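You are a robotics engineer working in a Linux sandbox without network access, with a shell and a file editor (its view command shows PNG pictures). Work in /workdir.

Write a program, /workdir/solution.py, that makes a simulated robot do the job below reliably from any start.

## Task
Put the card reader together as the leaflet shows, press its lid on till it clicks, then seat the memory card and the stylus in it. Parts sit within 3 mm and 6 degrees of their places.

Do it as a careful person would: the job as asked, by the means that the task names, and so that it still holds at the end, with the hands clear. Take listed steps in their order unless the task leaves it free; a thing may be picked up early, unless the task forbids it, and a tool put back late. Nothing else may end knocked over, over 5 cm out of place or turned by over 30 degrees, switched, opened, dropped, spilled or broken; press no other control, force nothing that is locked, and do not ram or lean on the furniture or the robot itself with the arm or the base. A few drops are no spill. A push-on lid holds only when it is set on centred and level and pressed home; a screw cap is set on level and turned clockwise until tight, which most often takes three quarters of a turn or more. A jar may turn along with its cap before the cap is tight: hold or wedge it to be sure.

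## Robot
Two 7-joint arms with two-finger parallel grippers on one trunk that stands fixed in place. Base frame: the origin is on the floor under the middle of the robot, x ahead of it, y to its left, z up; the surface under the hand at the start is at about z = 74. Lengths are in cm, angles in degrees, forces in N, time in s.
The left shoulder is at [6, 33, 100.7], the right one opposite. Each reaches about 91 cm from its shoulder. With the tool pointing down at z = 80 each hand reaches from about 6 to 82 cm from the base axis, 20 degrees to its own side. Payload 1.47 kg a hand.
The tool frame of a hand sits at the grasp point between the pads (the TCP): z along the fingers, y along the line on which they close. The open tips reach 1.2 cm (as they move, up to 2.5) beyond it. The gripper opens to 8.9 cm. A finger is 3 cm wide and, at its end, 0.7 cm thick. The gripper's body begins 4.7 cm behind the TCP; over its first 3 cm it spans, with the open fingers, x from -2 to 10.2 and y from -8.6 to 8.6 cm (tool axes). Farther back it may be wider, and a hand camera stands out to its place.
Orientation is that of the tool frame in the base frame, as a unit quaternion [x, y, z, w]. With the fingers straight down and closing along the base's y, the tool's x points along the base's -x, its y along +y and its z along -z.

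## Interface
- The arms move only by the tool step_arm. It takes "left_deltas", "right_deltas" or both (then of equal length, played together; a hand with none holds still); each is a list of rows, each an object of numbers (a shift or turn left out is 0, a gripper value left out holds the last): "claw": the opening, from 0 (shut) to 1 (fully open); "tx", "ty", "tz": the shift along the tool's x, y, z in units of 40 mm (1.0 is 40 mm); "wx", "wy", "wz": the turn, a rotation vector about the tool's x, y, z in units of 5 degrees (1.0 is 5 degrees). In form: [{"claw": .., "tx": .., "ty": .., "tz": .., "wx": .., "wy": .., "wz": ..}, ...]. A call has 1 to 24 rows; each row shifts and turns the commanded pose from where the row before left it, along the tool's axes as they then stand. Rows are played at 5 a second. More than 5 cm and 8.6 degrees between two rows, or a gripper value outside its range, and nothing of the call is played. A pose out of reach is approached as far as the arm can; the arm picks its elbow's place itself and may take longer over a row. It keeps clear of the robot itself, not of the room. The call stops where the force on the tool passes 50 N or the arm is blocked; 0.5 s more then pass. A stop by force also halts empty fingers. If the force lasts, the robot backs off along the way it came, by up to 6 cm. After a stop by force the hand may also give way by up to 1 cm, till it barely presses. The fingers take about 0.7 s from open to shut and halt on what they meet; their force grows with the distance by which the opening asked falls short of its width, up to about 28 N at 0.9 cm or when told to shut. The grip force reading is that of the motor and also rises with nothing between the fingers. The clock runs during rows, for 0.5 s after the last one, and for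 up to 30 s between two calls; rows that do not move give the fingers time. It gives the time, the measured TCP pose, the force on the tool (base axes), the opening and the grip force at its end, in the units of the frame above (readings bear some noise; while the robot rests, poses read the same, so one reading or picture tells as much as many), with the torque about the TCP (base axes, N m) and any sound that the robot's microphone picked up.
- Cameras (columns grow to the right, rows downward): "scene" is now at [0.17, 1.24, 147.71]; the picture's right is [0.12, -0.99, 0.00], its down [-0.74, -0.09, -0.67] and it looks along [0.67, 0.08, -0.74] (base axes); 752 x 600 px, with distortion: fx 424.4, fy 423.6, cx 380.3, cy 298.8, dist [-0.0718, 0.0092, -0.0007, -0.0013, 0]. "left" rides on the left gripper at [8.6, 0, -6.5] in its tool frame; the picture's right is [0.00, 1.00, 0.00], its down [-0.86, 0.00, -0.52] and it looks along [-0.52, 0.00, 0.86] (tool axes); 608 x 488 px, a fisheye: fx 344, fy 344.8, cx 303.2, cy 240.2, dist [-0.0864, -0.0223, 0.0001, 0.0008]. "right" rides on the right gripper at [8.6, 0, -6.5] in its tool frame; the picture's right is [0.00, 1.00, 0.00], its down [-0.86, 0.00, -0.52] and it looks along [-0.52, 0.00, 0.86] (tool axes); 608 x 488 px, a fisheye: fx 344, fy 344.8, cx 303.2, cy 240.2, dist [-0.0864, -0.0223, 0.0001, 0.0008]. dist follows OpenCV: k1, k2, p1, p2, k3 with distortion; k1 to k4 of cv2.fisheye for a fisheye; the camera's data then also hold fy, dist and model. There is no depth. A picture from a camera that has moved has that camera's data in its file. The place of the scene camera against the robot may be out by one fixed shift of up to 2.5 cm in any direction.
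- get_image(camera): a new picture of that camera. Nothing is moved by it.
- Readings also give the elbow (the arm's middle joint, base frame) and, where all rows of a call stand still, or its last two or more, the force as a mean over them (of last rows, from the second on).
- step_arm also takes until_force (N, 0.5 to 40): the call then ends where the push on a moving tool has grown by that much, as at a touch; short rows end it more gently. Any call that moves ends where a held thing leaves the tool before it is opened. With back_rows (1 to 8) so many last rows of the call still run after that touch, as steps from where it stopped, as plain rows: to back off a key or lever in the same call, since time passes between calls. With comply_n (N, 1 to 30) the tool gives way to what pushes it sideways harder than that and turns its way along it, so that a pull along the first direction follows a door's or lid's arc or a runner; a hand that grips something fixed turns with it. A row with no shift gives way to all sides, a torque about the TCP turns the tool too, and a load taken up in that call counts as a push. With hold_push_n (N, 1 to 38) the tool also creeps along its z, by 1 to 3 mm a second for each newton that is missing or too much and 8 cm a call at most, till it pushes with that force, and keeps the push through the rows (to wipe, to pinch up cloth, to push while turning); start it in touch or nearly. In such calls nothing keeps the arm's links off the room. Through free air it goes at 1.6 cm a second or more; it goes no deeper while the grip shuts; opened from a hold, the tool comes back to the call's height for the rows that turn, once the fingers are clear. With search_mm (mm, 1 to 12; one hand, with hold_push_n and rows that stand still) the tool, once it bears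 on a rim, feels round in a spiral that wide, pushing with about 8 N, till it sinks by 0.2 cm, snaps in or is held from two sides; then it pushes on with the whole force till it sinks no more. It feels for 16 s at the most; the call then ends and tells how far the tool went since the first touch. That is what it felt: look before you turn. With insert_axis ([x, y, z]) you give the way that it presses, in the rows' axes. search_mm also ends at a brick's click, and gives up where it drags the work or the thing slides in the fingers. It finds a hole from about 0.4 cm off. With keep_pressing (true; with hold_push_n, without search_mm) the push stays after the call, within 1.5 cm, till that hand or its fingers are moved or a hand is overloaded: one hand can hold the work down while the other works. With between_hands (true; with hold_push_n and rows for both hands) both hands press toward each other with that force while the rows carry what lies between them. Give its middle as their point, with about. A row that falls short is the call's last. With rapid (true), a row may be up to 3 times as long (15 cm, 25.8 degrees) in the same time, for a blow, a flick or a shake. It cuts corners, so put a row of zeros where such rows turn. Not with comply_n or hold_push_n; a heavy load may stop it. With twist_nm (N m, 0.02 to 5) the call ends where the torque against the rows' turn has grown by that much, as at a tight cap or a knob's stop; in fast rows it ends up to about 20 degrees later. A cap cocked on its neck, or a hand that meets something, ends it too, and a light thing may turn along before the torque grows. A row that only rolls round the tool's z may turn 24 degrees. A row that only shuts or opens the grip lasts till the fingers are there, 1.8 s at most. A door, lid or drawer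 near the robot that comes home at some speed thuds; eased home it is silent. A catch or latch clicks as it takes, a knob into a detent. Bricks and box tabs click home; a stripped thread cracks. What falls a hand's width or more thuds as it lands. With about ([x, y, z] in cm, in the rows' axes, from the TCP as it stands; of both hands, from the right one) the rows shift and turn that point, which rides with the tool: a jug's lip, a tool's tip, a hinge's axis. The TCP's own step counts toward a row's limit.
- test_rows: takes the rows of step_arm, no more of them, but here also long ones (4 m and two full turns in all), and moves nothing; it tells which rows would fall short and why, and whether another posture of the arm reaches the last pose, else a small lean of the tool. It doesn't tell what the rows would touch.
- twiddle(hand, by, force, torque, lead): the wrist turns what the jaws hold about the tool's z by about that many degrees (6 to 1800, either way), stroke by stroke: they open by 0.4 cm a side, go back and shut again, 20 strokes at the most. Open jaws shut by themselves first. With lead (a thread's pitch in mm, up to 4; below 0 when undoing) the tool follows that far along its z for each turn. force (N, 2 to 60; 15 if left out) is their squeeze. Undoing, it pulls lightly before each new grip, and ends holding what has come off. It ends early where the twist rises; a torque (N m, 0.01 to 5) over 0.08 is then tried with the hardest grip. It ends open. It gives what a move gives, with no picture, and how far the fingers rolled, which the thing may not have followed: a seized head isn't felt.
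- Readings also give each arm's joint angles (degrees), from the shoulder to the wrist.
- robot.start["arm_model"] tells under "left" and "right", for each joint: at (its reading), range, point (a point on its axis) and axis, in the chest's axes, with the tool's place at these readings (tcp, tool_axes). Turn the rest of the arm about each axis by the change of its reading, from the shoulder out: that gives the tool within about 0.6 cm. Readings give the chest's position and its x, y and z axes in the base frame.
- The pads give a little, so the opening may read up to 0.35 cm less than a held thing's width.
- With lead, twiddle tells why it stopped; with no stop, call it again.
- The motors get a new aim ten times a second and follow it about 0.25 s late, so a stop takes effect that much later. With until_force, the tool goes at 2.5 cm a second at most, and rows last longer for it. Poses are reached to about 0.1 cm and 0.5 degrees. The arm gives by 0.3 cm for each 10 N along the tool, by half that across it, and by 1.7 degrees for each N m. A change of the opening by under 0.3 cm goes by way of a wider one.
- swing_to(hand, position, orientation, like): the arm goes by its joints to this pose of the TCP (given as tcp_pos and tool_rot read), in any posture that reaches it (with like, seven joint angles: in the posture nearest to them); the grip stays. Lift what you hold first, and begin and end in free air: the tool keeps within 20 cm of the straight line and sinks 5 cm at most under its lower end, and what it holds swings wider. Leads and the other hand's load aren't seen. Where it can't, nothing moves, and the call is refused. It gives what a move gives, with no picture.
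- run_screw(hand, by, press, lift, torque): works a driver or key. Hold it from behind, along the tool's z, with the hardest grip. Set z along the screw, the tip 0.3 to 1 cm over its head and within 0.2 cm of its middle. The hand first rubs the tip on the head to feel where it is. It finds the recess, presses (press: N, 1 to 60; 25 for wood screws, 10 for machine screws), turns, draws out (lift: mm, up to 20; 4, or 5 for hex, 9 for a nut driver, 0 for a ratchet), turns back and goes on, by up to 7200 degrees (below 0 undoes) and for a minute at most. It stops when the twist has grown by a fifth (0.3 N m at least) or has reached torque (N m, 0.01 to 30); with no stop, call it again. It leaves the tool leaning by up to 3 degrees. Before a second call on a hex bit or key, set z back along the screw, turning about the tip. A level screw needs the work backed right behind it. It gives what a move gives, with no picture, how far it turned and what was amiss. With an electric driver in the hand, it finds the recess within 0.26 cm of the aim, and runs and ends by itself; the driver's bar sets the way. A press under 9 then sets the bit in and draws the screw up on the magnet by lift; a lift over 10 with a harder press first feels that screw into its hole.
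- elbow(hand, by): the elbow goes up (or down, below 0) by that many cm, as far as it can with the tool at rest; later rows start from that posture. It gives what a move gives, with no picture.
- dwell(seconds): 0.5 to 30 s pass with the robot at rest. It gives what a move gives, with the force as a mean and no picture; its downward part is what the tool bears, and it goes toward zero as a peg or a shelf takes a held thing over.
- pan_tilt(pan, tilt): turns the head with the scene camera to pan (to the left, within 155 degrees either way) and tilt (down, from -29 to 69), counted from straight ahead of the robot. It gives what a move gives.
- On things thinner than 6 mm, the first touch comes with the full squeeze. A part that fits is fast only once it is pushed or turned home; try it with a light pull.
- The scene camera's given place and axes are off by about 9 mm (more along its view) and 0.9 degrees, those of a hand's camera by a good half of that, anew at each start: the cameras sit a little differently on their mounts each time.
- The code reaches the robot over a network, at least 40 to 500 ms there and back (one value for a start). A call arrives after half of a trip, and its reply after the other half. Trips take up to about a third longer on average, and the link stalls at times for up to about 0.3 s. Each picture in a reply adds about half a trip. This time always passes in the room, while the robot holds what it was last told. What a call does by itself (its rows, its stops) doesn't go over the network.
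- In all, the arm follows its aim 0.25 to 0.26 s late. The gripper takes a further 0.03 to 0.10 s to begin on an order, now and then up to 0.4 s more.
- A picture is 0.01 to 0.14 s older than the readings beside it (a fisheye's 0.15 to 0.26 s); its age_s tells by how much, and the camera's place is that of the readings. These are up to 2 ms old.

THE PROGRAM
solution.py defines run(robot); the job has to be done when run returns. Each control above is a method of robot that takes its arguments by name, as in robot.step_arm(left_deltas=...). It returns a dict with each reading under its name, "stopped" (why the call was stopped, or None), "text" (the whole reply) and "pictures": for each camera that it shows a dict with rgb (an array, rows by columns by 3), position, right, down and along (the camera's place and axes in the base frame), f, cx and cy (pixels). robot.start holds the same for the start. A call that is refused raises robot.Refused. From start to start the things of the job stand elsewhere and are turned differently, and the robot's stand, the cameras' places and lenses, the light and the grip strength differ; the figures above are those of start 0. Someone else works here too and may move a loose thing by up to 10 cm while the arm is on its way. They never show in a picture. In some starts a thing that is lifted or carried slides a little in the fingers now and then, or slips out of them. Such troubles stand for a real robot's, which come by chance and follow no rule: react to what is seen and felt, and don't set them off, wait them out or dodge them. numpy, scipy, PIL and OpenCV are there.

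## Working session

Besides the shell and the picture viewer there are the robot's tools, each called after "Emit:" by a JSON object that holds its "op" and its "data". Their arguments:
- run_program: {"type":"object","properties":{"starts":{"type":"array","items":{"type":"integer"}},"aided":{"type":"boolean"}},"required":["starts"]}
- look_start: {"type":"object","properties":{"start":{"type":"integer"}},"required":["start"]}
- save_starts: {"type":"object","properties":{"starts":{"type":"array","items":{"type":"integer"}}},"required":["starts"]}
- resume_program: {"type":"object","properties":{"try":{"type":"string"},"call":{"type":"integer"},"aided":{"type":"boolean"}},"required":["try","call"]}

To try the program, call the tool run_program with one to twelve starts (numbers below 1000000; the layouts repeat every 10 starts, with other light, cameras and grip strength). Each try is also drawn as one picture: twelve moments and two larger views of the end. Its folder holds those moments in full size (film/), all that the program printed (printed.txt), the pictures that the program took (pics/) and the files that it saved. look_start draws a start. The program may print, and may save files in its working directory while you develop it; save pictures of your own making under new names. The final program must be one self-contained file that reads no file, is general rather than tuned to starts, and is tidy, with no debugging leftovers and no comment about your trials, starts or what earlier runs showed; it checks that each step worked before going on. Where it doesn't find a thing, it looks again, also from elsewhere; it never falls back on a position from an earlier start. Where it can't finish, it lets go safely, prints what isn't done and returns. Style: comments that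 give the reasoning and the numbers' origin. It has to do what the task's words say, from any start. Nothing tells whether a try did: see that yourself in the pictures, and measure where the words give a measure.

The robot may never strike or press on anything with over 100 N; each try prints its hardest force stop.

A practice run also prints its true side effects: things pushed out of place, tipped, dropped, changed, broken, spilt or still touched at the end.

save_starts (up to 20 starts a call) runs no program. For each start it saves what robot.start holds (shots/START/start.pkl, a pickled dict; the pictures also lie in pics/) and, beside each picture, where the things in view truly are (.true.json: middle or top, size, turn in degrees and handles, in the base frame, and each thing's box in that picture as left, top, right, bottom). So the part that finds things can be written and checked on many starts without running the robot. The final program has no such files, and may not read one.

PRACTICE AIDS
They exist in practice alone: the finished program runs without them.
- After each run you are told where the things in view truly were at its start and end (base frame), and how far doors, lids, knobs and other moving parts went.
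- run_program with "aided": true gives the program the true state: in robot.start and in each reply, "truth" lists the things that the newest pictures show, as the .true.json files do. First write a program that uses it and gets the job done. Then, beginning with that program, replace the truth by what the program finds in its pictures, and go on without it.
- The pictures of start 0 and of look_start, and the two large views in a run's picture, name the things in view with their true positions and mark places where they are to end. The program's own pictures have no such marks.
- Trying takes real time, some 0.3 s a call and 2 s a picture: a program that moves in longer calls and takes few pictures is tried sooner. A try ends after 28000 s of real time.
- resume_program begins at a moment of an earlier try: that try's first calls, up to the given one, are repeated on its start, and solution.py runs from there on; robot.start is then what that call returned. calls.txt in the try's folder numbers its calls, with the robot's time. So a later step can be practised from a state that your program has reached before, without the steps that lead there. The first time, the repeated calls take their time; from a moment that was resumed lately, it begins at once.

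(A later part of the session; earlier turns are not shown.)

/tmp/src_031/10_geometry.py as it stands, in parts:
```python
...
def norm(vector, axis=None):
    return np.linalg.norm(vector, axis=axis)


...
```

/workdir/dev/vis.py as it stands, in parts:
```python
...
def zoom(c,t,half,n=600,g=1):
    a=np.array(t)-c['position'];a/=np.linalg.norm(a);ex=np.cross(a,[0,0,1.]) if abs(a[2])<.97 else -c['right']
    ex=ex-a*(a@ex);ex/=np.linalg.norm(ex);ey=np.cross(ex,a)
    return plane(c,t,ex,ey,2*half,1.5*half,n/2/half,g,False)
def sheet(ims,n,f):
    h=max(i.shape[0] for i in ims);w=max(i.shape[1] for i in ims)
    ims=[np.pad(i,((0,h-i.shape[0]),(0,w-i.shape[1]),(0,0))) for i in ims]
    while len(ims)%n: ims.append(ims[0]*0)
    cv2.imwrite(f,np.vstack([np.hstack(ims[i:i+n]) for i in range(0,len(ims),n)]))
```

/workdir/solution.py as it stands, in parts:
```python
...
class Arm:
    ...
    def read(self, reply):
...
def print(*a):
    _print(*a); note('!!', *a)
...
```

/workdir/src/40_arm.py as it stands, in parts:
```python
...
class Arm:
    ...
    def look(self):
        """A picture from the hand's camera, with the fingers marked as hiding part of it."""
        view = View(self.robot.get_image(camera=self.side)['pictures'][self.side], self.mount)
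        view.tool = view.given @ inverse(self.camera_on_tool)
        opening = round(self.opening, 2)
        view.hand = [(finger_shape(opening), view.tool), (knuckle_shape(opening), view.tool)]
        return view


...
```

```bash
cd /workdir && dev/build.sh && cp solution.py /tmp/solution_034.py && cp -r src /tmp/src_034 && awk 'length>100{print FILENAME": "FNR}' solution.py; wc -l solution.py; grep -n -i -E "open\(|pickle|truth|debug|start [0-9]|trial|earlier|TODO|inject" solution.py; python - <<'E'
import ast,re,collections
src=open('/workdir/solution.py').read();t=ast.parse(src)
words=collections.Counter(re.findall(r'[A-Za-z_]\w*',src))
defs=[n.name for n in ast.walk(t) if isinstance(n,(ast.FunctionDef,ast.ClassDef))]
defs+=[x.id for n in t.body if isinstance(n,ast.Assign) for tg in n.targets for x in ast.walk(tg) if isinstance(x,ast.Name)]
defs+=[(a.asname or a.name) for n in t.body if isinstance(n,(ast.Import,ast.ImportFrom)) for a in n.names]
print('unused',[d for d in defs if words[d]<2])
E
sed -n 1,100p src/10_geometry.py; cat src/25_hand.py; cat dev/check.py
```

```text
2421 solution.py
1987:                trial = Guess(shape, start, slack)
1988:                fit([trial], views, (4, 2, 1.5), others)
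1989:                if trial.agreement > agreement + 0.04:
1990:                    found, agreement = start, trial.agreement
unused ['run']
"""Puts the card reader together in the leaflet's order, with two arms and their cameras.

Colour blobs tell where a thing is, and a fit of its edges tells how it lies. The shell is
brought to where both hands reach it. Then, for each part, a grasp is planned that serves
both where it lies and at its seat, with rests on the table between if none does. One hand
holds the part while the other looks on, it is lowered in by touch, and both cameras check
it. The lid is pressed till it clicks. What slips or has been moved is looked for anew.
"""
import collections
import contextlib
import copy
import functools
import itertools

import cv2
import numpy as np
from scipy.spatial import KDTree
from scipy.spatial.transform import Rotation

# ---------------------------------------------------------------------------
# Geometry. Lengths are in cm, angles in degrees, poses are 4 x 4 matrices.
# ---------------------------------------------------------------------------
TABLE = 74.0  # height of the work surface, from the robot's description
UP = np.array([0.0, 0.0, 1.0])


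def pose(at=(0, 0, 0), rot=None):
    out = np.eye(4)
    out[:3, 3] = at
    if rot is not None:
        out[:3, :3] = rot
    return out


def spin(vector):
    """Rotation matrix of a rotation vector given in degrees."""
    return cv2.Rodrigues(np.radians(np.asarray(vector, float)))[0]


def rx(angle):
    return spin([angle, 0, 0])


def ry(angle):
    return spin([0, angle, 0])


def rz(angle):
    return spin([0, 0, angle])


def turn_vector(rot):
    return np.degrees(Rotation.from_matrix(rot).as_rotvec())


def inverse(p):
    return pose(-p[:3, :3].T @ p[:3, 3], p[:3, :3].T)


def apply(p, points):
    return np.asarray(points, float) @ p[:3, :3].T + p[:3, 3]


def shifted(p, by):
    return pose(p[:3, 3] + by, p[:3, :3])


def raised(p, by):
    return shifted(p, by * UP)


def yawed(p, angle):
    """A pose turned about its own z axis."""
    return p @ pose(rot=rz(angle))


def norm(vector, axis=None):
    return np.linalg.norm(vector, axis=axis)


def unit(vector):
    vector = np.asarray(vector, float)
    return vector / (np.linalg.norm(vector, axis=-1, keepdims=True) + 1e-12)


def angle_between(a, b):
    return np.degrees(np.arccos(np.clip(unit(a) @ unit(b), -1, 1)))


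def wrap(angle):
    return (angle + 180) % 360 - 180


def heading(vector):
    return np.degrees(np.arctan2(vector[1], vector[0]))


def least_turn(a, b):
    """The smallest rotation that takes direction a to direction b."""
    axis = np.cross(a, b)


# ---------------------------------------------------------------------------
# The hand, in the tool's frame: the robot's description, and for the fingers
# what the hand's own camera shows of them.
# ---------------------------------------------------------------------------
DOWN = np.diag([-1.0, 1.0, -1.0])  # fingers down, camera toward the robot
FULL_OPENING = 8.88
PAD = 1.48  # half the width of a pad
FREE_SIGHT = ry(-19) @ UP  # from the camera to the middle of what the fingers leave of its picture


def tip_depth(opening):
    """How far the finger tips reach beyond the TCP: they swing on links 5.5 cm long."""
    return np.sqrt(5.5 ** 2 - (opening / 2 - 0.9) ** 2) - 2.95


def block(x0, x1, y0, y1, z0, z1):
    return prism(rect(x0, x1, min(y0, y1), max(y0, y1)), z0, z1, (0.1, 0.1, 0.1))


@functools.lru_cache(None)
def finger_shape(opening):
    """Plate, pad and rib of both fingers. They look 2.2 mm shorter than a touch shows."""
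    h, t = opening / 2, tip_depth(opening) - 0.22
    solids = []
    for s in (-1, 1):
        on_plate = pose([0, s * (h + 0.09), t - 1.82], np.eye(3)[[1, 2, 0]])
        solids += [block(-1.52, 1.52, s * (h + 0.16), s * (h + 0.74), t - 3.55, t),
                   prism(oblong(3.72, 2 * PAD, 0.2), -0.07, 0.07, (0.1, 0.1, 0.1), place=on_plate),
                   block(-0.75, 0.75, s * (h + 0.74), s * (h + 1.42), t - 3.5, t - 0.96)]
    return Shape(solids)


@functools.lru_cache(None)
def knuckle_shape(opening):
    """Rough blocks round the links and the palm, which hide the bottom of the picture."""
    h, t = opening / 2, tip_depth(opening)
    return Shape([block(-1.9, 1.9, s * (h + 0.1), s * (h + 5), -7, t - 3.3) for s in (-1, 1)]
                 + [block(-2, 2, -7, 7, -8, -3.3)], 5)


def skin(x0, x1, y0, y1, z0, z1, spacing):
    """Points all over the outside of a block, and of its mirror image on the other finger."""
    ends = np.array([[x0, y0, z0], [x1, y1, z1]])
    steps = [np.linspace(a, b, int(np.ceil((b - a) / spacing)) + 1) for a, b in ends.T]
    points = np.stack(np.meshgrid(*steps), -1).reshape(-1, 3)
    points = points[(points[:, None] == ends).any((1, 2))]
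    return np.vstack([points, points * [1, -1, 1]])


@functools.lru_cache(None)
def hand_points(width, opening):
    """Points on the fingers, their links and the hand's body, between two openings."""
    shut, wide = width / 2, opening / 2
    t = max(tip_depth(width), tip_depth(opening))
    tips = np.vstack([skin(-1.52, 1.52, shut, wide + 0.74, t - 0.01, t, 0.3),
                      skin(-0.75, 0.75, wide + 0.9, wide + 1.42, t - 0.97, t - 0.96, 0.3)]
                     + [skin(x, x, shut, wide + 0.74, t - 3.6, t, 0.35) for x in (-1.52, 1.52)])
    links = np.vstack([skin(-1.3, 1.3, shut + 0.5, wide + 2.0, t - 5.3, t - 3.9, 0.7),
                       skin(-1.3, 1.3, wide + 2.0, wide + 3.4, t - 6.7, t - 5.3, 0.7)])
    body = np.vstack([skin(-1.5, 1.5, 0.7, max(wide + 3.7, 5.0), -8, -5.2, 1.4),  # palm
                      skin(2, 10.2, 0.6, 1.8, -11, -4.7, 1.4),  # camera
                      skin(-3.8, 3.8, 0.7, 5.5, -14, -7.7, 1.6),  # housing
                      skin(-4.5, 4.5, 1.5, 4.5, -29, -14, 3.0)])  # wrist
    return np.unique(tips, axis=0), links, body
"""check.py RUN start:x,y ...  -> /tmp/a.png: the open reader last seen before the lid went on, and the two last pictures"""
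import sys,glob,json,os
sys.path.insert(0,'/workdir/dev')
from vis import *
def load(f):
    c=json.load(open(f[:-4]+'.json'));c={k:np.array(v) if isinstance(v,list) else v for k,v in c.items()}
    c['rgb']=cv2.imread(f)[...,::-1].copy();return c
ims=[]
for a in sys.argv[2:]:
    s,xy=a.split(':');t=np.r_[[float(x) for x in xy.split(',')],76.0]
    F=sorted(f for f in glob.glob(f'/workdir/runs/{sys.argv[1]}_start{s}/pics/*.png') if 'scene' not in f)
    num=[int(os.path.basename(f).split('_')[0]) for f in F]
    pairs=[(F[i],F[i+1]) for i in range(len(F)-1) if num[i+1]==num[i]+1 and ('left' in F[i])!=('left' in F[i+1])]
    def crop(f,half=6.2,dz=0):
        im=zoom(load(f),t+[0,0,dz],half,400,.8);cv2.putText(im,s+' '+os.path.basename(f)[:-4],(4,16),0,.5,(0,0,255),2);return im
    def green(f):
        c=load(f);im=zoom(c,t,5,200)/np.median(c['rgb'][40:300,100:500],axis=(0,1))[::-1];h=cv2.cvtColor(im.astype(np.float32),cv2.COLOR_BGR2HSV);return ((h[...,0]>90)&(h[...,0]<150)&(h[...,1]>.15)&(h[...,2]<1)).mean()
    open_=[p for p in pairs if green(p[1])>.02]
    ims+=[crop(open_[-1][0]),crop(open_[-1][1]),crop(pairs[-1][0],dz=1.5,half=7.5),crop(pairs[-1][1],dz=1.5,half=7.5)]
sheet(ims,4,'/tmp/a.png')
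```

Emit:
{"op": "run_program", "data": {"starts": [5000,5001,5002,5003,5004,5005,5006,5007,5008,5009], "aided": false}}

```text
start 5000: the program ran to its end; ended at 644 s after 297 calls; force stops 0; side effects: none; picture: runs/034_start5000/film.png
truly, at the start (base frame, cm): reader shell middle [67.7, -1.1, 74.6], turned -98.0 degrees; circuit board middle [58.3, -1.9, 74.8], turned -156.0 degrees; battery pack middle [53.8, 14.2, 74.9], turned -7.0 degrees; brass sleeve middle [49.3, -4.8, 75.4], turned -64.0 degrees; red button middle [52.3, -0.2, 75.1], turned 164.0 degrees; light pipe middle [68.4, -18.6, 75.2], turned -106.0 degrees; memory card middle [72.0, -13.5, 76.0], turned -90.0 degrees; reader stylus tool middle [68.7, -2.4, 75.6], turned -13.0 degrees; reader lid middle [72.2, 12.4, 75.2], turned -98.0 degrees
truly, at the end (base frame, cm): reader shell middle [39.9, 3.7, 74.6], turned 1.0 degrees; brass sleeve middle [42.8, 5.3, 75.7], turned 1.0 degrees; red button middle [37.3, 2.9, 76.4], turned 173.0 degrees; light pipe middle [39.4, 2.8, 76.1], turned -178.0 degrees; memory card middle [38.3, 4.9, 76.6], turned 1.0 degrees; reader stylus tool middle [42.7, 5.3, 77.7], turned 1.0 degrees; reader lid middle [39.9, 3.7, 75.9], turned 1.0 degrees
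The card reader is put together.

start 5001: the program ran to its end; ended at 710 s after 290 calls; force stops 0; side effects: none; picture: runs/034_start5001/film.png
truly, at the start (base frame, cm): reader shell middle [64.0, 7.6, 74.6], turned -64.0 degrees; circuit board middle [54.6, 16.2, 74.8], turned 1.0 degrees; battery pack middle [43.7, 9.7, 74.9], turned -60.0 degrees; brass sleeve middle [53.3, -8.4, 75.4], turned 59.0 degrees; red button middle [58.0, -3.2, 75.1], turned 32.0 degrees; light pipe middle [58.1, -11.6, 75.2], turned 44.0 degrees; memory card middle [72.0, -3.5, 76.0], turned -90.0 degrees; reader stylus tool middle [65.6, 4.8, 76.2], turned -54.0 degrees; reader lid middle [73.9, 42.8, 75.2], turned -3.0 degrees
truly, at the end (base frame, cm): reader shell middle [41.5, -3.9, 74.6], turned 1.0 degrees; brass sleeve middle [44.4, -2.4, 75.7], turned 23.0 degrees; red button middle [38.8, -4.8, 76.4], turned -78.0 degrees; light pipe middle [40.9, -4.8, 76.1], turned -102.0 degrees; memory card middle [39.9, -2.7, 76.6], turned 1.0 degrees; reader stylus tool middle [44.4, -2.4, 77.7], turned 1.0 degrees; reader lid middle [41.5, -3.9, 75.8], turned 1.0 degrees
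The card reader is put together.

start 5002: the program ran to its end; ended at 1322 s after 533 calls; force stops 0; side effects: none; picture: runs/034_start5002/film.png
truly, at the start (base frame, cm): reader shell middle [69.6, 9.3, 74.6], turned -122.0 degrees; circuit board middle [78.3, 29.5, 74.8], turned 130.0 degrees; battery pack middle [60.6, 19.9, 74.9], turned 30.0 degrees; brass sleeve middle [78.5, 1.0, 75.4], turned -132.0 degrees; red button middle [59.5, -17.0, 75.1], turned -2.0 degrees; light pipe middle [63.9, -18.0, 75.2], turned -172.0 degrees; memory card middle [77.0, -8.5, 76.0], turned -90.0 degrees; reader stylus tool middle [70.3, 7.5, 75.7], turned -140.0 degrees; reader lid middle [60.9, -2.8, 75.2], turned 171.0 degrees
truly, at the end (base frame, cm): reader shell middle [44.6, -0.4, 74.6], turned 0.0 degrees; brass sleeve middle [47.5, 1.0, 75.7], turned 114.0 degrees; red button middle [41.9, -1.2, 76.4], turned -111.0 degrees; light pipe middle [44.0, -1.3, 76.1], turned 33.0 degrees; memory card middle [43.0, 0.8, 76.6], turned 0.0 degrees; reader stylus tool middle [47.5, 1.0, 77.7], turned 0.0 degrees; reader lid middle [44.6, -0.4, 75.8], turned 0.0 degrees
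Setback with the board: the fingers missed the board.
Setback with the card: a part has slipped out of the fingers.
Setback with the card: a part has slipped out of the fingers.
Setback with the card: the card lies differently from what was thought.
Setback with the card: a part has slipped out of the fingers.
Setback with the card: a part has slipped out of the fingers.
Setback with the stylus: the stylus does not go in.
The card reader is put together.

start 5003: the program ran to its end; ended at 634 s after 271 calls; force stops 0; side effects: none; picture: runs/034_start5003/film.png
truly, at the start (base frame, cm): reader shell middle [48.8, -14.1, 74.6], turned 12.0 degrees; circuit board middle [59.1, 26.1, 75.4], turned 32.0 degrees; battery pack middle [60.0, 14.1, 74.9], turned -91.0 degrees; brass sleeve middle [59.3, 18.9, 75.4], turned 140.0 degrees; red button middle [42.9, 5.6, 75.1], turned 164.0 degrees; light pipe middle [56.5, -1.5, 75.2], turned 48.0 degrees; memory card middle [67.0, 1.5, 76.0], turned -90.0 degrees; reader stylus tool middle [67.1, -5.4, 77.4], turned -13.0 degrees; reader lid middle [58.6, 6.5, 75.2], turned 174.0 degrees; leaflet middle [79.2, 18.9, 87.3], turned -89.0 degrees
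truly, at the end (base frame, cm): reader shell middle [45.2, -7.1, 74.6], turned -1.0 degrees; red button middle [42.6, -7.9, 76.4], turned 155.0 degrees; memory card middle [43.7, -5.9, 76.6], turned -1.0 degrees; reader stylus tool middle [48.2, -5.7, 77.7], turned 0.0 degrees; reader lid middle [45.2, -7.1, 75.8], turned -1.0 degrees
The card reader is put together.

start 5004: the program ran to its end; ended at 798 s after 319 calls; force stops 0; side effects: none; picture: runs/034_start5004/film.png
truly, at the start (base frame, cm): reader shell middle [66.1, 1.3, 74.6], turned -96.0 degrees; circuit board middle [70.9, 2.2, 75.5], turned -60.0 degrees; battery pack middle [64.7, 22.2, 74.9], turned 90.0 degrees; brass sleeve middle [74.4, 9.9, 75.4], turned -158.0 degrees; red button middle [67.9, -28.2, 75.1], turned 169.0 degrees; light pipe middle [76.7, 3.8, 75.2], turned 111.0 degrees; memory card middle [72.0, -13.5, 76.0], turned -90.0 degrees; reader stylus tool middle [62.8, 1.8, 75.4], turned -137.0 degrees; reader lid middle [52.9, 10.8, 75.2], turned -141.0 degrees
truly, at the end (base frame, cm): reader shell middle [44.4, -4.5, 74.6], turned 2.0 degrees; brass sleeve middle [47.2, -3.0, 75.7], turned 141.0 degrees; red button middle [41.7, -5.4, 76.4], turned -55.0 degrees; light pipe middle [43.8, -5.4, 76.1], turned 153.0 degrees; memory card middle [42.8, -3.3, 76.6], turned 2.0 degrees; reader stylus tool middle [47.2, -3.0, 77.7], turned 2.0 degrees; reader lid middle [44.4, -4.5, 75.8], turned 2.0 degrees
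The card reader is put together.

start 5005: the program ran to its end; ended at 893 s after 404 calls; force stops 0; side effects: none; picture: runs/034_start5005/film.png
truly, at the start (base frame, cm): reader shell middle [64.7, -14.4, 74.6], turned -86.0 degrees; circuit board middle [73.7, -11.8, 74.8], turned -93.0 degrees; battery pack middle [55.5, 20.1, 74.9], turned -46.0 degrees; brass sleeve middle [74.1, -24.6, 75.4], turned -142.0 degrees; red button middle [49.3, -16.6, 75.1], turned 54.0 degrees; light pipe middle [71.3, -4.5, 75.2], turned -160.0 degrees; memory card middle [72.0, -23.5, 76.0], turned -90.0 degrees; reader stylus tool middle [63.7, -18.6, 75.5], turned 146.0 degrees; reader lid middle [69.5, 4.7, 75.2], turned 106.0 degrees; leaflet middle [92.9, -18.6, 87.3], turned -98.0 degrees
truly, at the end (base frame, cm): reader shell middle [46.3, -0.2, 74.6], turned 0.0 degrees; brass sleeve middle [49.2, 1.3, 75.7], turned -110.0 degrees; red button middle [43.6, -1.1, 76.4], turned -29.0 degrees; light pipe middle [45.7, -1.1, 76.1], turned 1.0 degrees; memory card middle [44.7, 0.9, 76.6], turned 0.0 degrees; reader stylus tool middle [49.2, 1.3, 77.7], turned 1.0 degrees; reader lid middle [46.3, -0.2, 75.8], turned 0.0 degrees
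Setback with the board: a part has slipped out of the fingers.
Setback with the lid: the lid lies differently from what was thought.
Setback with the card: the card lies differently from what was thought.
Setback with the stylus: the stylus lies differently from what was thought.
Setback with the stylus: a part has slipped out of the fingers.
The card reader is put together.

start 5006: the program ran to its end; ended at 653 s after 271 calls; force stops 0; side effects: none; picture: runs/034_start5006/film.png
truly, at the start (base frame, cm): reader shell middle [62.9, -3.3, 74.6], turned 49.0 degrees; circuit board middle [52.0, 18.8, 74.8], turned -179.0 degrees; battery pack middle [50.4, 10.8, 74.9], turned 57.0 degrees; brass sleeve middle [55.1, -24.6, 75.4], turned 76.0 degrees; red button middle [40.6, -25.0, 75.1], turned 152.0 degrees; light pipe middle [64.1, -15.5, 75.2], turned -133.0 degrees; memory card middle [67.0, -18.5, 76.0], turned -90.0 degrees; reader stylus tool middle [57.9, -17.4, 75.0], turned -81.0 degrees; reader lid middle [65.1, 31.4, 75.2], turned 161.0 degrees
truly, at the end (base frame, cm): reader shell middle [46.2, -2.2, 74.6], turned 0.0 degrees; brass sleeve middle [49.1, -0.7, 75.7], turned -25.0 degrees; red button middle [43.5, -3.0, 76.4], turned 98.0 degrees; light pipe middle [45.6, -3.1, 76.1], turned 96.0 degrees; memory card middle [44.6, -1.0, 76.6], turned 0.0 degrees; reader stylus tool middle [49.1, -0.7, 77.7], turned 0.0 degrees; reader lid middle [46.2, -2.2, 75.8], turned 0.0 degrees
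Setback with the battery: the battery lies differently from what was thought.
The card reader is put together.

start 5007: the program ran to its end; ended at 779 s after 352 calls; force stops 0; side effects: none; picture: runs/034_start5007/film.png
truly, at the start (base frame, cm): reader shell middle [44.7, -11.9, 74.6], turned 78.0 degrees; circuit board middle [70.4, 5.5, 74.8], turned -146.0 degrees; battery pack middle [58.3, 6.6, 74.9], turned 120.0 degrees; brass sleeve middle [67.4, -4.6, 75.4], turned 93.0 degrees; red button middle [72.7, 11.3, 75.1], turned 18.0 degrees; light pipe middle [58.7, -6.4, 75.2], turned 32.0 degrees; memory card middle [72.0, -13.5, 76.0], turned -90.0 degrees; reader stylus tool middle [85.6, -24.5, 75.0], turned 28.0 degrees; reader lid middle [50.9, 16.5, 75.2], turned -72.0 degrees
truly, at the end (base frame, cm): reader shell middle [46.4, 0.2, 74.6], turned 1.0 degrees; brass sleeve middle [49.3, 1.7, 75.7], turned 113.0 degrees; red button middle [43.8, -0.7, 76.4], turned -33.0 degrees; light pipe middle [45.8, -0.8, 76.1], turned -76.0 degrees; memory card middle [44.8, 1.3, 76.6], turned 1.0 degrees; reader stylus tool middle [49.3, 1.7, 77.7], turned 0.0 degrees; reader lid middle [46.4, 0.2, 75.8], turned 1.0 degrees
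Setback with the battery: a part has slipped out of the fingers.
Setback with the battery: a part has slipped out of the fingers.
The card reader is put together.

start 5008: the program ran to its end; ended at 1414 s after 577 calls; force stops 0; side effects: none; picture: runs/034_start5008/film.png
truly, at the start (base frame, cm): reader shell middle [49.7, -14.2, 74.6], turned -75.0 degrees; circuit board middle [63.6, 11.0, 74.8], turned -134.0 degrees; battery pack middle [74.7, 23.2, 74.9], turned 40.0 degrees; brass sleeve middle [64.3, 1.3, 75.4], turned -179.0 degrees; red button middle [57.7, 5.5, 75.1], turned 123.0 degrees; light pipe middle [73.8, -12.6, 74.5], turned -170.0 degrees; memory card middle [72.2, -8.5, 76.0], turned -90.0 degrees; reader stylus tool middle [66.9, -14.4, 75.0], turned -166.0 degrees; reader lid middle [50.9, 13.6, 75.2], turned 60.0 degrees
truly, at the end (base frame, cm): reader shell middle [43.9, -2.3, 74.6], turned 0.0 degrees; brass sleeve middle [46.8, -0.7, 75.7], turned -158.0 degrees; red button middle [41.2, -3.1, 76.4], turned 112.0 degrees; light pipe middle [43.3, -3.2, 76.1], turned -136.0 degrees; memory card middle [42.2, -1.1, 76.6], turned -1.0 degrees; reader stylus tool middle [46.8, -0.8, 77.7], turned 0.0 degrees; reader lid middle [43.9, -2.3, 75.8], turned 0.0 degrees
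Setback with the board: a part has slipped out of the fingers.
Setback with the battery: a part has slipped out of the fingers.
Setback with the button: a part has slipped out of the fingers.
Setback with the stylus: the fingers missed the stylus.
Setback with the stylus: a part has slipped out of the fingers.
Setback with the stylus: a part has slipped out of the fingers.
Setback with the stylus: a part has slipped out of the fingers.
The card reader is put together.

start 5009: the program ran to its end; ended at 952 s after 426 calls; force stops 0; side effects: none; picture: runs/034_start5009/film.png
truly, at the start (base frame, cm): reader shell middle [61.6, 1.5, 74.6], turned -84.0 degrees; circuit board middle [49.5, 5.6, 74.8], turned 16.0 degrees; battery pack middle [46.9, 22.1, 74.9], turned 150.0 degrees; brass sleeve middle [64.2, -13.4, 75.4], turned 127.0 degrees; red button middle [63.0, -19.9, 75.1], turned -43.0 degrees; light pipe middle [67.4, 4.2, 75.2], turned -33.0 degrees; memory card middle [67.0, -8.5, 76.0], turned -90.0 degrees; reader stylus tool middle [59.8, 2.3, 76.3], turned -130.0 degrees; reader lid middle [63.1, 13.3, 75.2], turned -14.0 degrees
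truly, at the end (base frame, cm): reader shell middle [41.3, -7.4, 74.6], turned 0.0 degrees; brass sleeve middle [44.2, -5.9, 75.7], turned 127.0 degrees; red button middle [38.6, -8.3, 76.4], turned -139.0 degrees; light pipe middle [40.7, -8.3, 76.1], turned 168.0 degrees; memory card middle [39.7, -6.3, 76.6], turned 0.0 degrees; reader stylus tool middle [44.2, -6.0, 77.7], turned -1.0 degrees; reader lid middle [41.3, -7.4, 75.8], turned 0.0 degrees
Setback with the shell: the fingers met something on their way to the stylus.
Setback with the shell: a part has slipped out of the fingers.
Setback with the battery: a part has slipped out of the fingers.
Setback with the battery: a part has slipped out of the fingers.
Setback with the battery: a part has slipped out of the fingers.
Setback with the card: a part has slipped out of the fingers.
The card reader is put together.
```

```bash
cd /workdir && python dev/check.py 034 5000:39.9,3.7 5001:41.5,-3.9 5002:44.6,-0.4 5003:45.2,-7.1 5004:44.4,-4.5 && cp /tmp/a.png /tmp/b.png && python dev/check.py 034 5005:46.3,-0.2 5006:46.2,-2.2 5007:46.4,0.2 5008:43.9,-2.3 5009:41.3,-7.4; python - <<'E'
import numpy as np
# true end poses against the seats, in the reader's frame
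R={5000:((39.9,3.7,1),dict(sleeve=(42.8,5.3),button=(37.3,2.9),pipe=(39.4,2.8),card=(38.3,4.9),stylus=(42.7,5.3))),
5001:((41.5,-3.9,1),dict(sleeve=(44.4,-2.4),button=(38.8,-4.8),pipe=(40.9,-4.8),card=(39.9,-2.7),stylus=(44.4,-2.4))),
5002:((44.6,-.4,0),dict(sleeve=(47.5,1.0),button=(41.9,-1.2),pipe=(44,-1.3),card=(43,.8),stylus=(47.5,1.0))),
5003:((45.2,-7.1,-1),dict(button=(42.6,-7.9),card=(43.7,-5.9),stylus=(48.2,-5.7))),
5004:((44.4,-4.5,2),dict(sleeve=(47.2,-3),button=(41.7,-5.4),pipe=(43.8,-5.4),card=(42.8,-3.3),stylus=(47.2,-3))),
5005:((46.3,-.2,0),dict(sleeve=(49.2,1.3),button=(43.6,-1.1),pipe=(45.7,-1.1),card=(44.7,.9),stylus=(49.2,1.3))),
5006:((46.2,-2.2,0),dict(sleeve=(49.1,-.7),button=(43.5,-3),pipe=(45.6,-3.1),card=(44.6,-1),stylus=(49.1,-.7))),
5007:((46.4,.2,1),dict(sleeve=(49.3,1.7),button=(43.8,-.7),pipe=(45.8,-.8),card=(44.8,1.3),stylus=(49.3,1.7))),
5008:((43.9,-2.3,0),dict(sleeve=(46.8,-.7),button=(41.2,-3.1),pipe=(43.3,-3.2),card=(42.2,-1.1),stylus=(46.8,-.8))),
5009:((41.3,-7.4,0),dict(sleeve=(44.2,-5.9),button=(38.6,-8.3),pipe=(40.7,-8.3),card=(39.7,-6.3),stylus=(44.2,-6)))}
S=dict(sleeve=(2.9,1.5),button=(-2.7,-.8),pipe=(-.6,-.9),card=(-1.6,1.2),stylus=(2.9,1.5))
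for s,((x,y,a),P) in R.items():
    c,n=np.cos(np.radians(a)),np.sin(np.radians(a))
    print(s,'worst mm %.1f'%max(10*np.linalg.norm(np.array([[c,n],[-n,c]])@(np.array(p)-[x,y])-S[k]) for k,p in P.items()))
E
for s in 0 1 2 3 4 5 6 7 8 9; do python - <<E
L=[l.split() for l in open('/workdir/runs/034_start500$s/calls.txt') if l[0].isdigit()]
t=[float(l[1]) for l in L];k=[l[3] for l in L];d=[0]+[b-a for a,b in zip(t,t[1:])]
import glob,os
P={int(os.path.basename(f).split('_')[0]) for f in glob.glob('/workdir/runs/034_start500$s/pics/*.png')}
print('500$s',len(L),open('/workdir/runs/034_start500$s/printed.txt').read().count('slipped'))
E
done; head -3 runs/034_start5000/calls.txt; ls runs/034_start5000
```

```text
5000 worst mm 1.0
5001 worst mm 0.6
5002 worst mm 1.0
5003 worst mm 1.2
5004 worst mm 1.1
5005 worst mm 1.0
5006 worst mm 0.0
5007 worst mm 1.0
5008 worst mm 1.0
5009 worst mm 1.0
5000 297 0
5001 290 0
5002 533 4
5003 271 0
5004 319 0
5005 404 2
5006 271 0
5007 352 2
5008 577 6
5009 426 5
1 5.0 s step_arm
2 6.4 s swing_to
3 11.3 s step_arm
calls.txt
film
film.png
pics
printed.txt
solution.py
```

View /tmp/b.png

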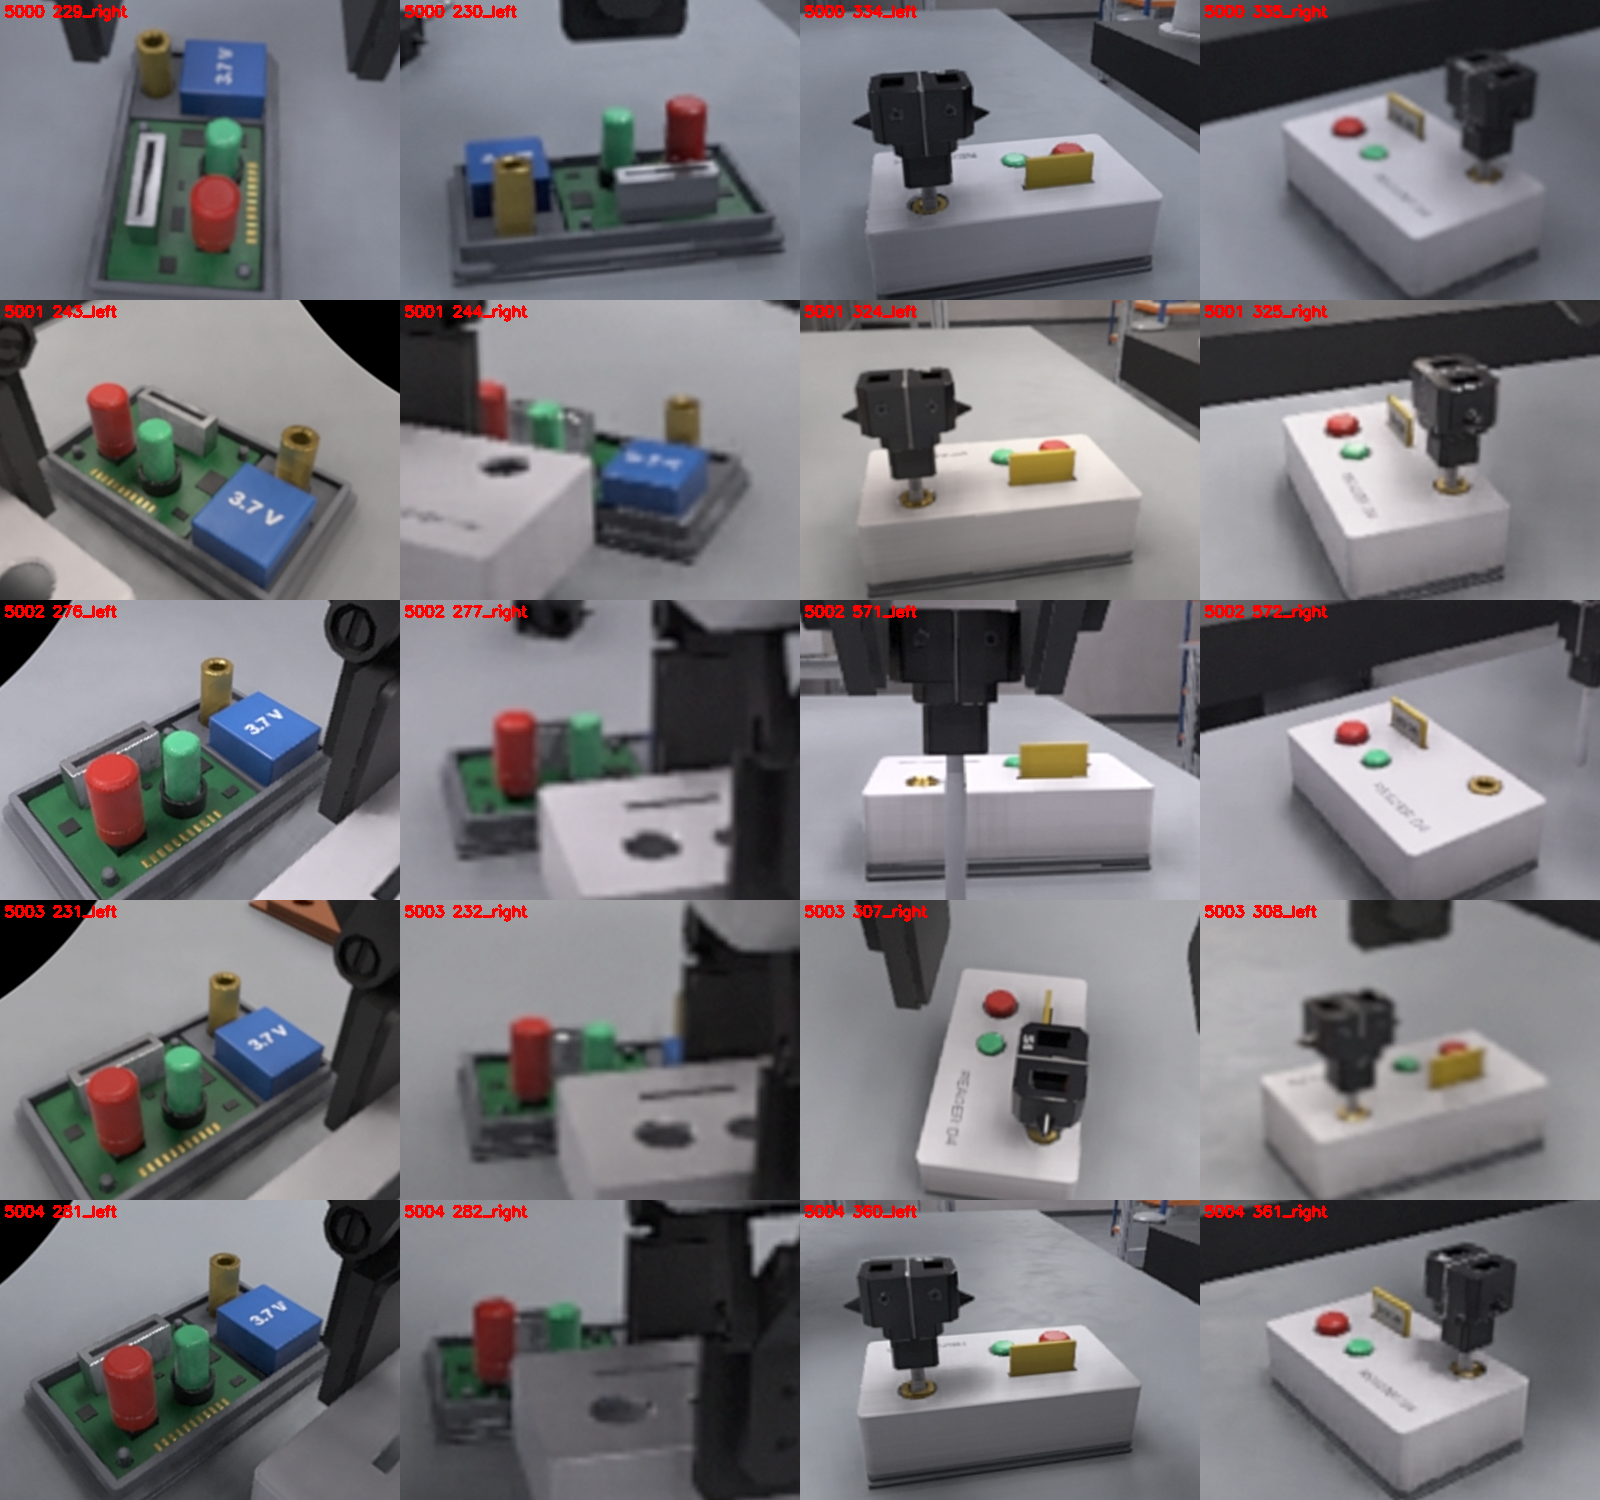

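View /tmp/a.png

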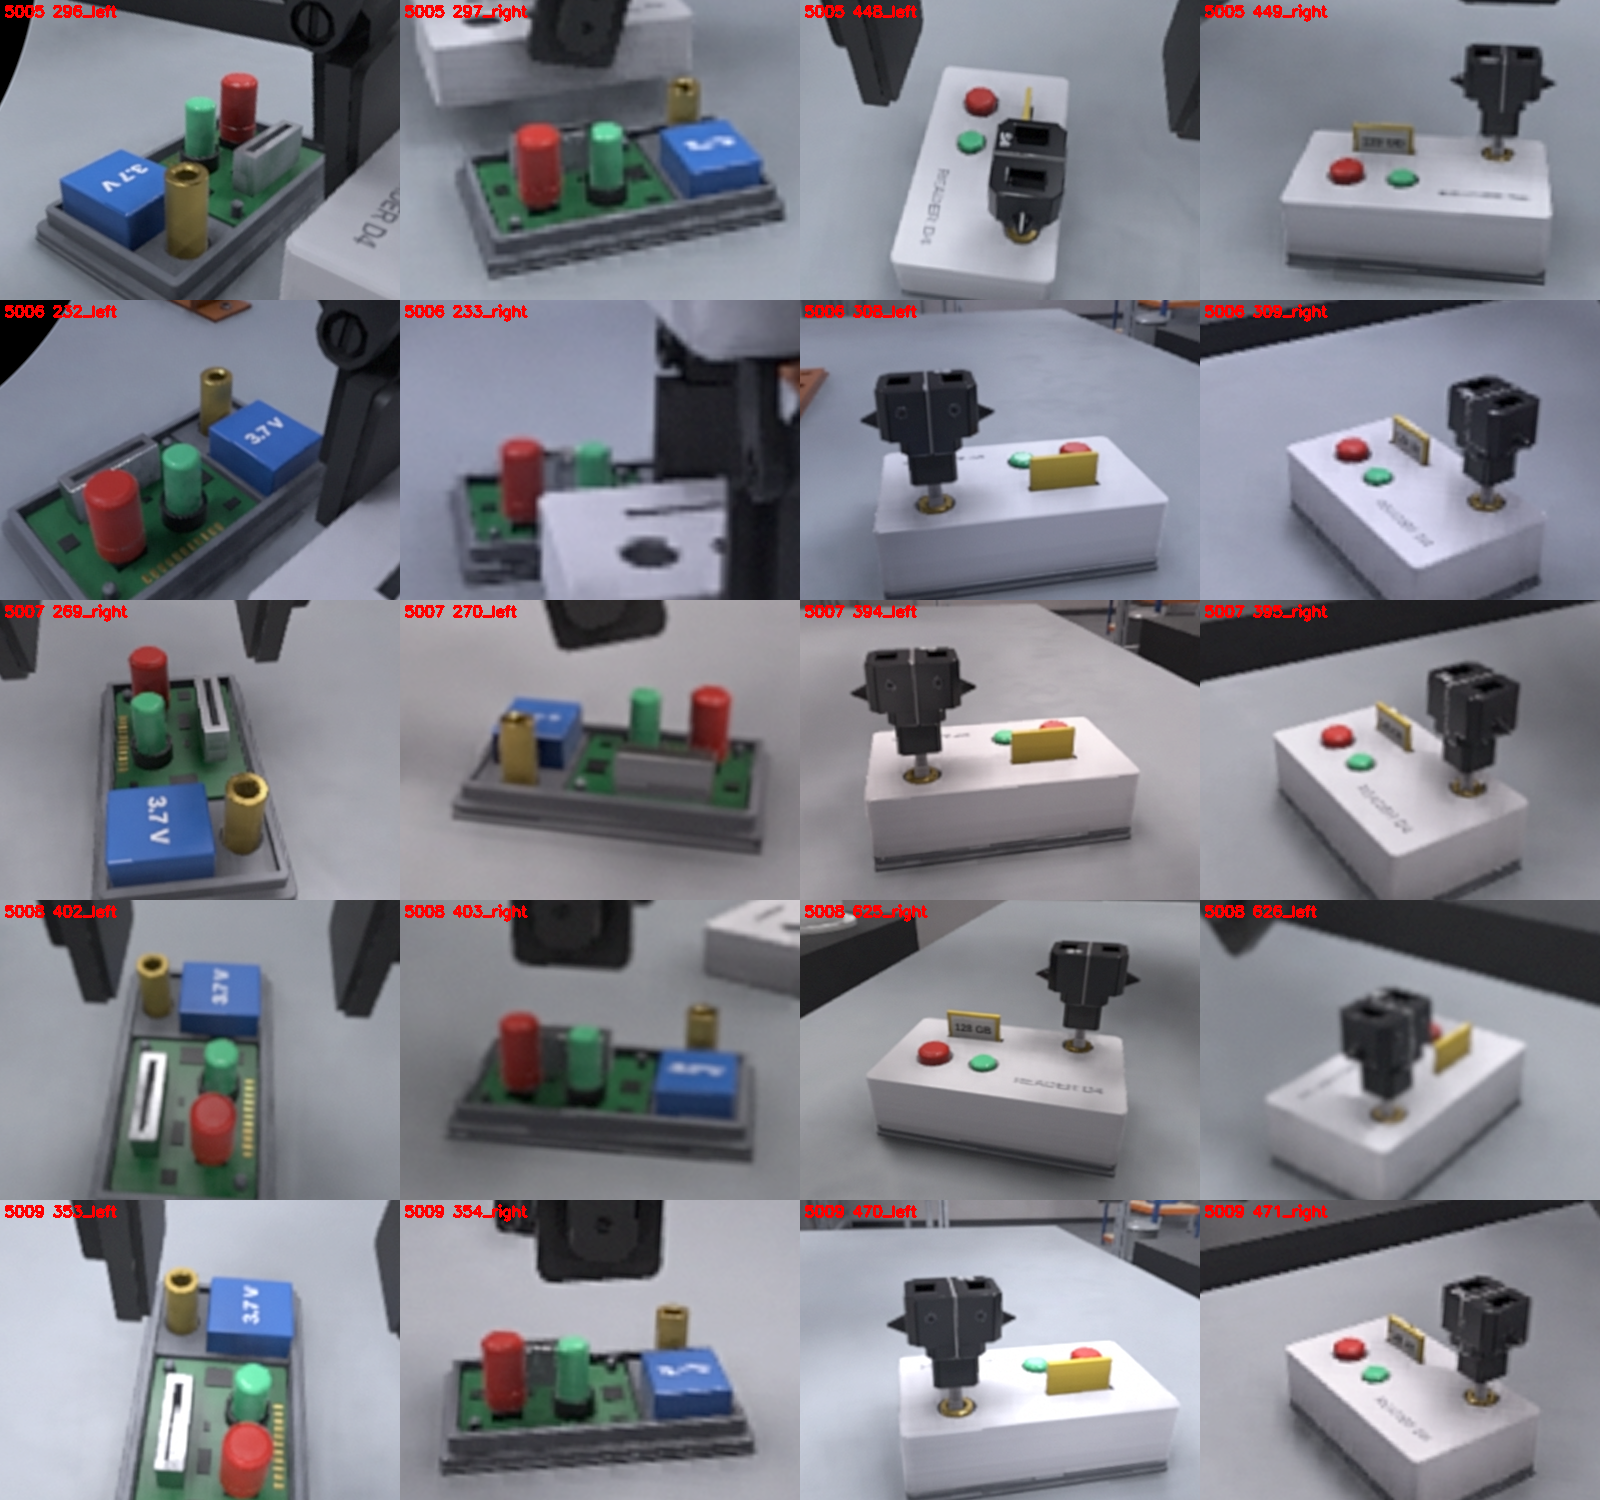

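```bash
cd /workdir && ls runs/034_start5002/pics | grep png | tail -14 | tr '\n' ' '; tail -45 runs/034_start5002/calls.txt | tr '\n' ';'; cd dev; python - <<'E'
import glob,os,json,sys
from vis import *
def load(f):
    c=json.load(open(f[:-4]+'.json'));c={k:np.array(v) if isinstance(v,list) else v for k,v in c.items()}
    c['rgb']=cv2.imread(f)[...,::-1].copy();return c
F=sorted(glob.glob('/workdir/runs/034_start5002/pics/*.png'))[-8:]
ims=[]
for f in F:
    im=zoom(load(f),np.array([45.5,0,77.5]),9,400,.8);cv2.putText(im,os.path.basename(f)[:-4],(4,16),0,.5,(0,0,255),2);ims.append(im)
sheet(ims,4,'/tmp/a.png')
print()
# the lid press: the 12-row push calls after the lid's release
for s in range(5000,5010):
    L=[l.split() for l in open(f'/workdir/runs/034_start{s}/calls.txt') if l[0].isdigit()]
    t=[float(l[1]) for l in L];k=[l[3] for l in L];d=[0]+[round(b-a,1) for a,b in zip(t,t[1:])]
    pairs=[i for i in range(len(k)-1) if k[i]==k[i+1]=='get_image']
    for a,b in zip(pairs,pairs[1:]):
        seg=d[a+2:b]
        if all(x=='step_arm' for x in k[a+2:b]) and len(seg)>=10 and any(2.7<=x<=3.6 for x in seg[-5:-1]) : print(s,a,seg)
E
```

```text
520_left.png 521_right.png 537_left.png 542_left.png 548_left.png 551_right.png 553_right.png 557_left.png 559_left.png 561_left.png 571_left.png 572_right.png 579_left.png 581_right.png 489 1214.6 s step_arm;490 1216.1 s step_arm;491 1218.3 s step_arm;492 1219.8 s step_arm;493 1220.1 s get_image;494 1221.5 s step_arm;495 1224.2 s step_arm;496 1225.4 s step_arm;497 1226.3 s step_arm;498 1229.1 s step_arm;499 1229.3 s get_image;500 1233.5 s step_arm;501 1237.9 s step_arm;502 1238.2 s get_image;503 1240.6 s step_arm;504 1240.9 s get_image;505 1252.6 s step_arm;506 1256.8 s step_arm;507 1257.0 s get_image;508 1259.2 s step_arm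;509 1259.4 s get_image;510 1261.5 s step_arm;511 1261.8 s get_image;512 1264.6 s step_arm;513 1265.8 s step_arm;514 1268.3 s step_arm;515 1269.5 s step_arm;516 1271.0 s step_arm;517 1272.6 s step_arm;518 1278.6 s step_arm;519 1280.6 s step_arm;520 1286.4 s step_arm;521 1286.7 s get_image;522 1287.1 s get_image;523 1291.8 s step_arm;524 1297.3 s step_arm;525 1301.0 s step_arm;526 1302.6 s step_arm;527 1304.8 s step_arm;528 1306.3 s step_arm;529 1306.6 s get_image;530 1307.0 s get_image;531 1314.0 s step_arm;532 1316.0 s step_arm;533 1321.5 s step_arm;
5001 208 [7.6, 3.4, 1.6, 2.1, 1.5, 6.2, 5.3, 2.3, 3.4, 3.1, 1.1, 2.9, 1.9]
5003 195 [7.2, 3.5, 1.5, 2.0, 1.3, 6.3, 1.9, 5.2, 2.2, 3.3, 3.0, 1.0, 2.8, 1.6]
5004 240 [7.3, 3.8, 1.8, 2.3, 1.6, 6.2, 2.0, 5.5, 2.3, 3.5, 3.3, 1.2, 3.2, 1.8]
5005 256 [6.6, 2.6, 3.9, 1.4, 2.0, 1.4, 6.1, 1.8, 5.3, 2.5, 3.5, 3.0, 1.1, 2.8, 1.6]
5007 249 [7.1, 2.6, 3.4, 1.4, 2.0, 1.4, 6.1, 2.0, 5.3, 2.2, 2.8, 3.0, 1.0, 2.8, 1.8]
5008 377 [5.4, 1.7, 2.5, 2.8, 3.0, 2.7, 2.8, 2.9, 2.0, 1.5, 2.6]
5008 390 [5.6, 2.5, 3.2, 1.9, 2.1, 1.5, 6.0, 1.7, 5.3, 2.2, 3.2, 3.2, 1.8, 2.7, 1.7]
5009 329 [6.3, 2.7, 2.8, 2.3, 3.7, 1.4, 2.1, 1.4, 5.9, 1.5, 5.3, 2.5, 3.3, 3.0, 1.1, 2.8, 1.7]
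```

View /tmp/a.png

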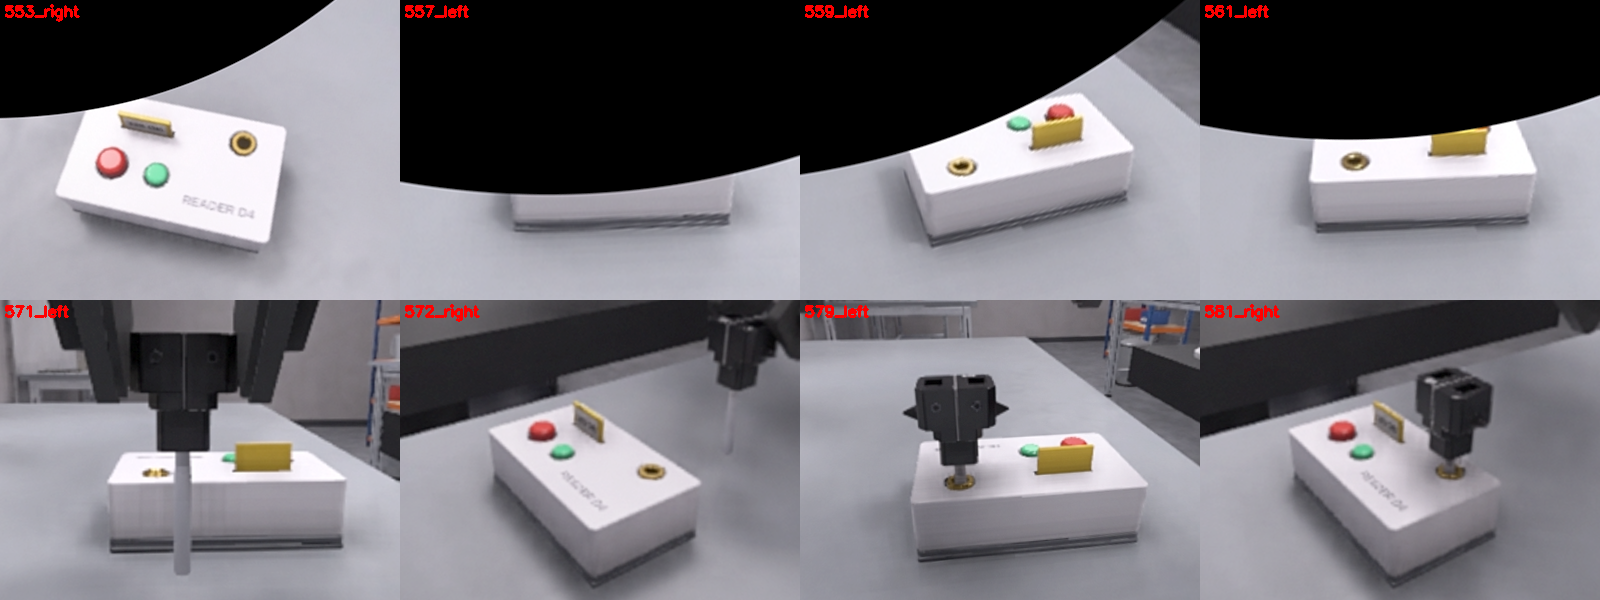

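```bash
cd /workdir && python - <<'E'
for s in (5000,5002,5006):
    L=[l.split() for l in open(f'/workdir/runs/034_start{s}/calls.txt') if l[0].isdigit()]
    t=[float(l[1]) for l in L];k=[l[3] for l in L];d=[0]+[round(b-a,1) for a,b in zip(t,t[1:])]
    pairs=[i for i in range(len(k)-1) if k[i]==k[i+1]=='get_image']
    for a,b in zip(pairs,pairs[1:]):
        if 'get_image' not in k[a+2:b] and b-a>=12: print(s,a,[x if kk=='step_arm' else kk for x,kk in zip(d[a+2:b],k[a+2:b])])
E
cmp solution.py runs/034_start5009/solution.py && echo same
```

```text
5000 217 [6.9, 'elbow', 3.4, 1.4, 2.1, 1.3, 6.1, 1.0, 5.2, 2.2, 2.5, 3.0, 1.0, 2.6, 1.5]
5002 239 [6.3, 'elbow', 3.8, 1.7, 2.2, 1.6, 6.0, 1.9, 5.4, 2.3, 3.4, 3.2, 1.2, 3.0, 1.7]
5002 458 [4.3, 2.7, 2.4, 2.6, 2.3, 2.4, 2.1, 2.3, 2.5, 1.5, 2.6]
5006 196 [5.5, 'elbow', 3.7, 1.5, 2.1, 1.5, 6.1, 1.9, 5.3, 2.3, 3.2, 3.1, 1.1, 2.9, 1.7]
same
```

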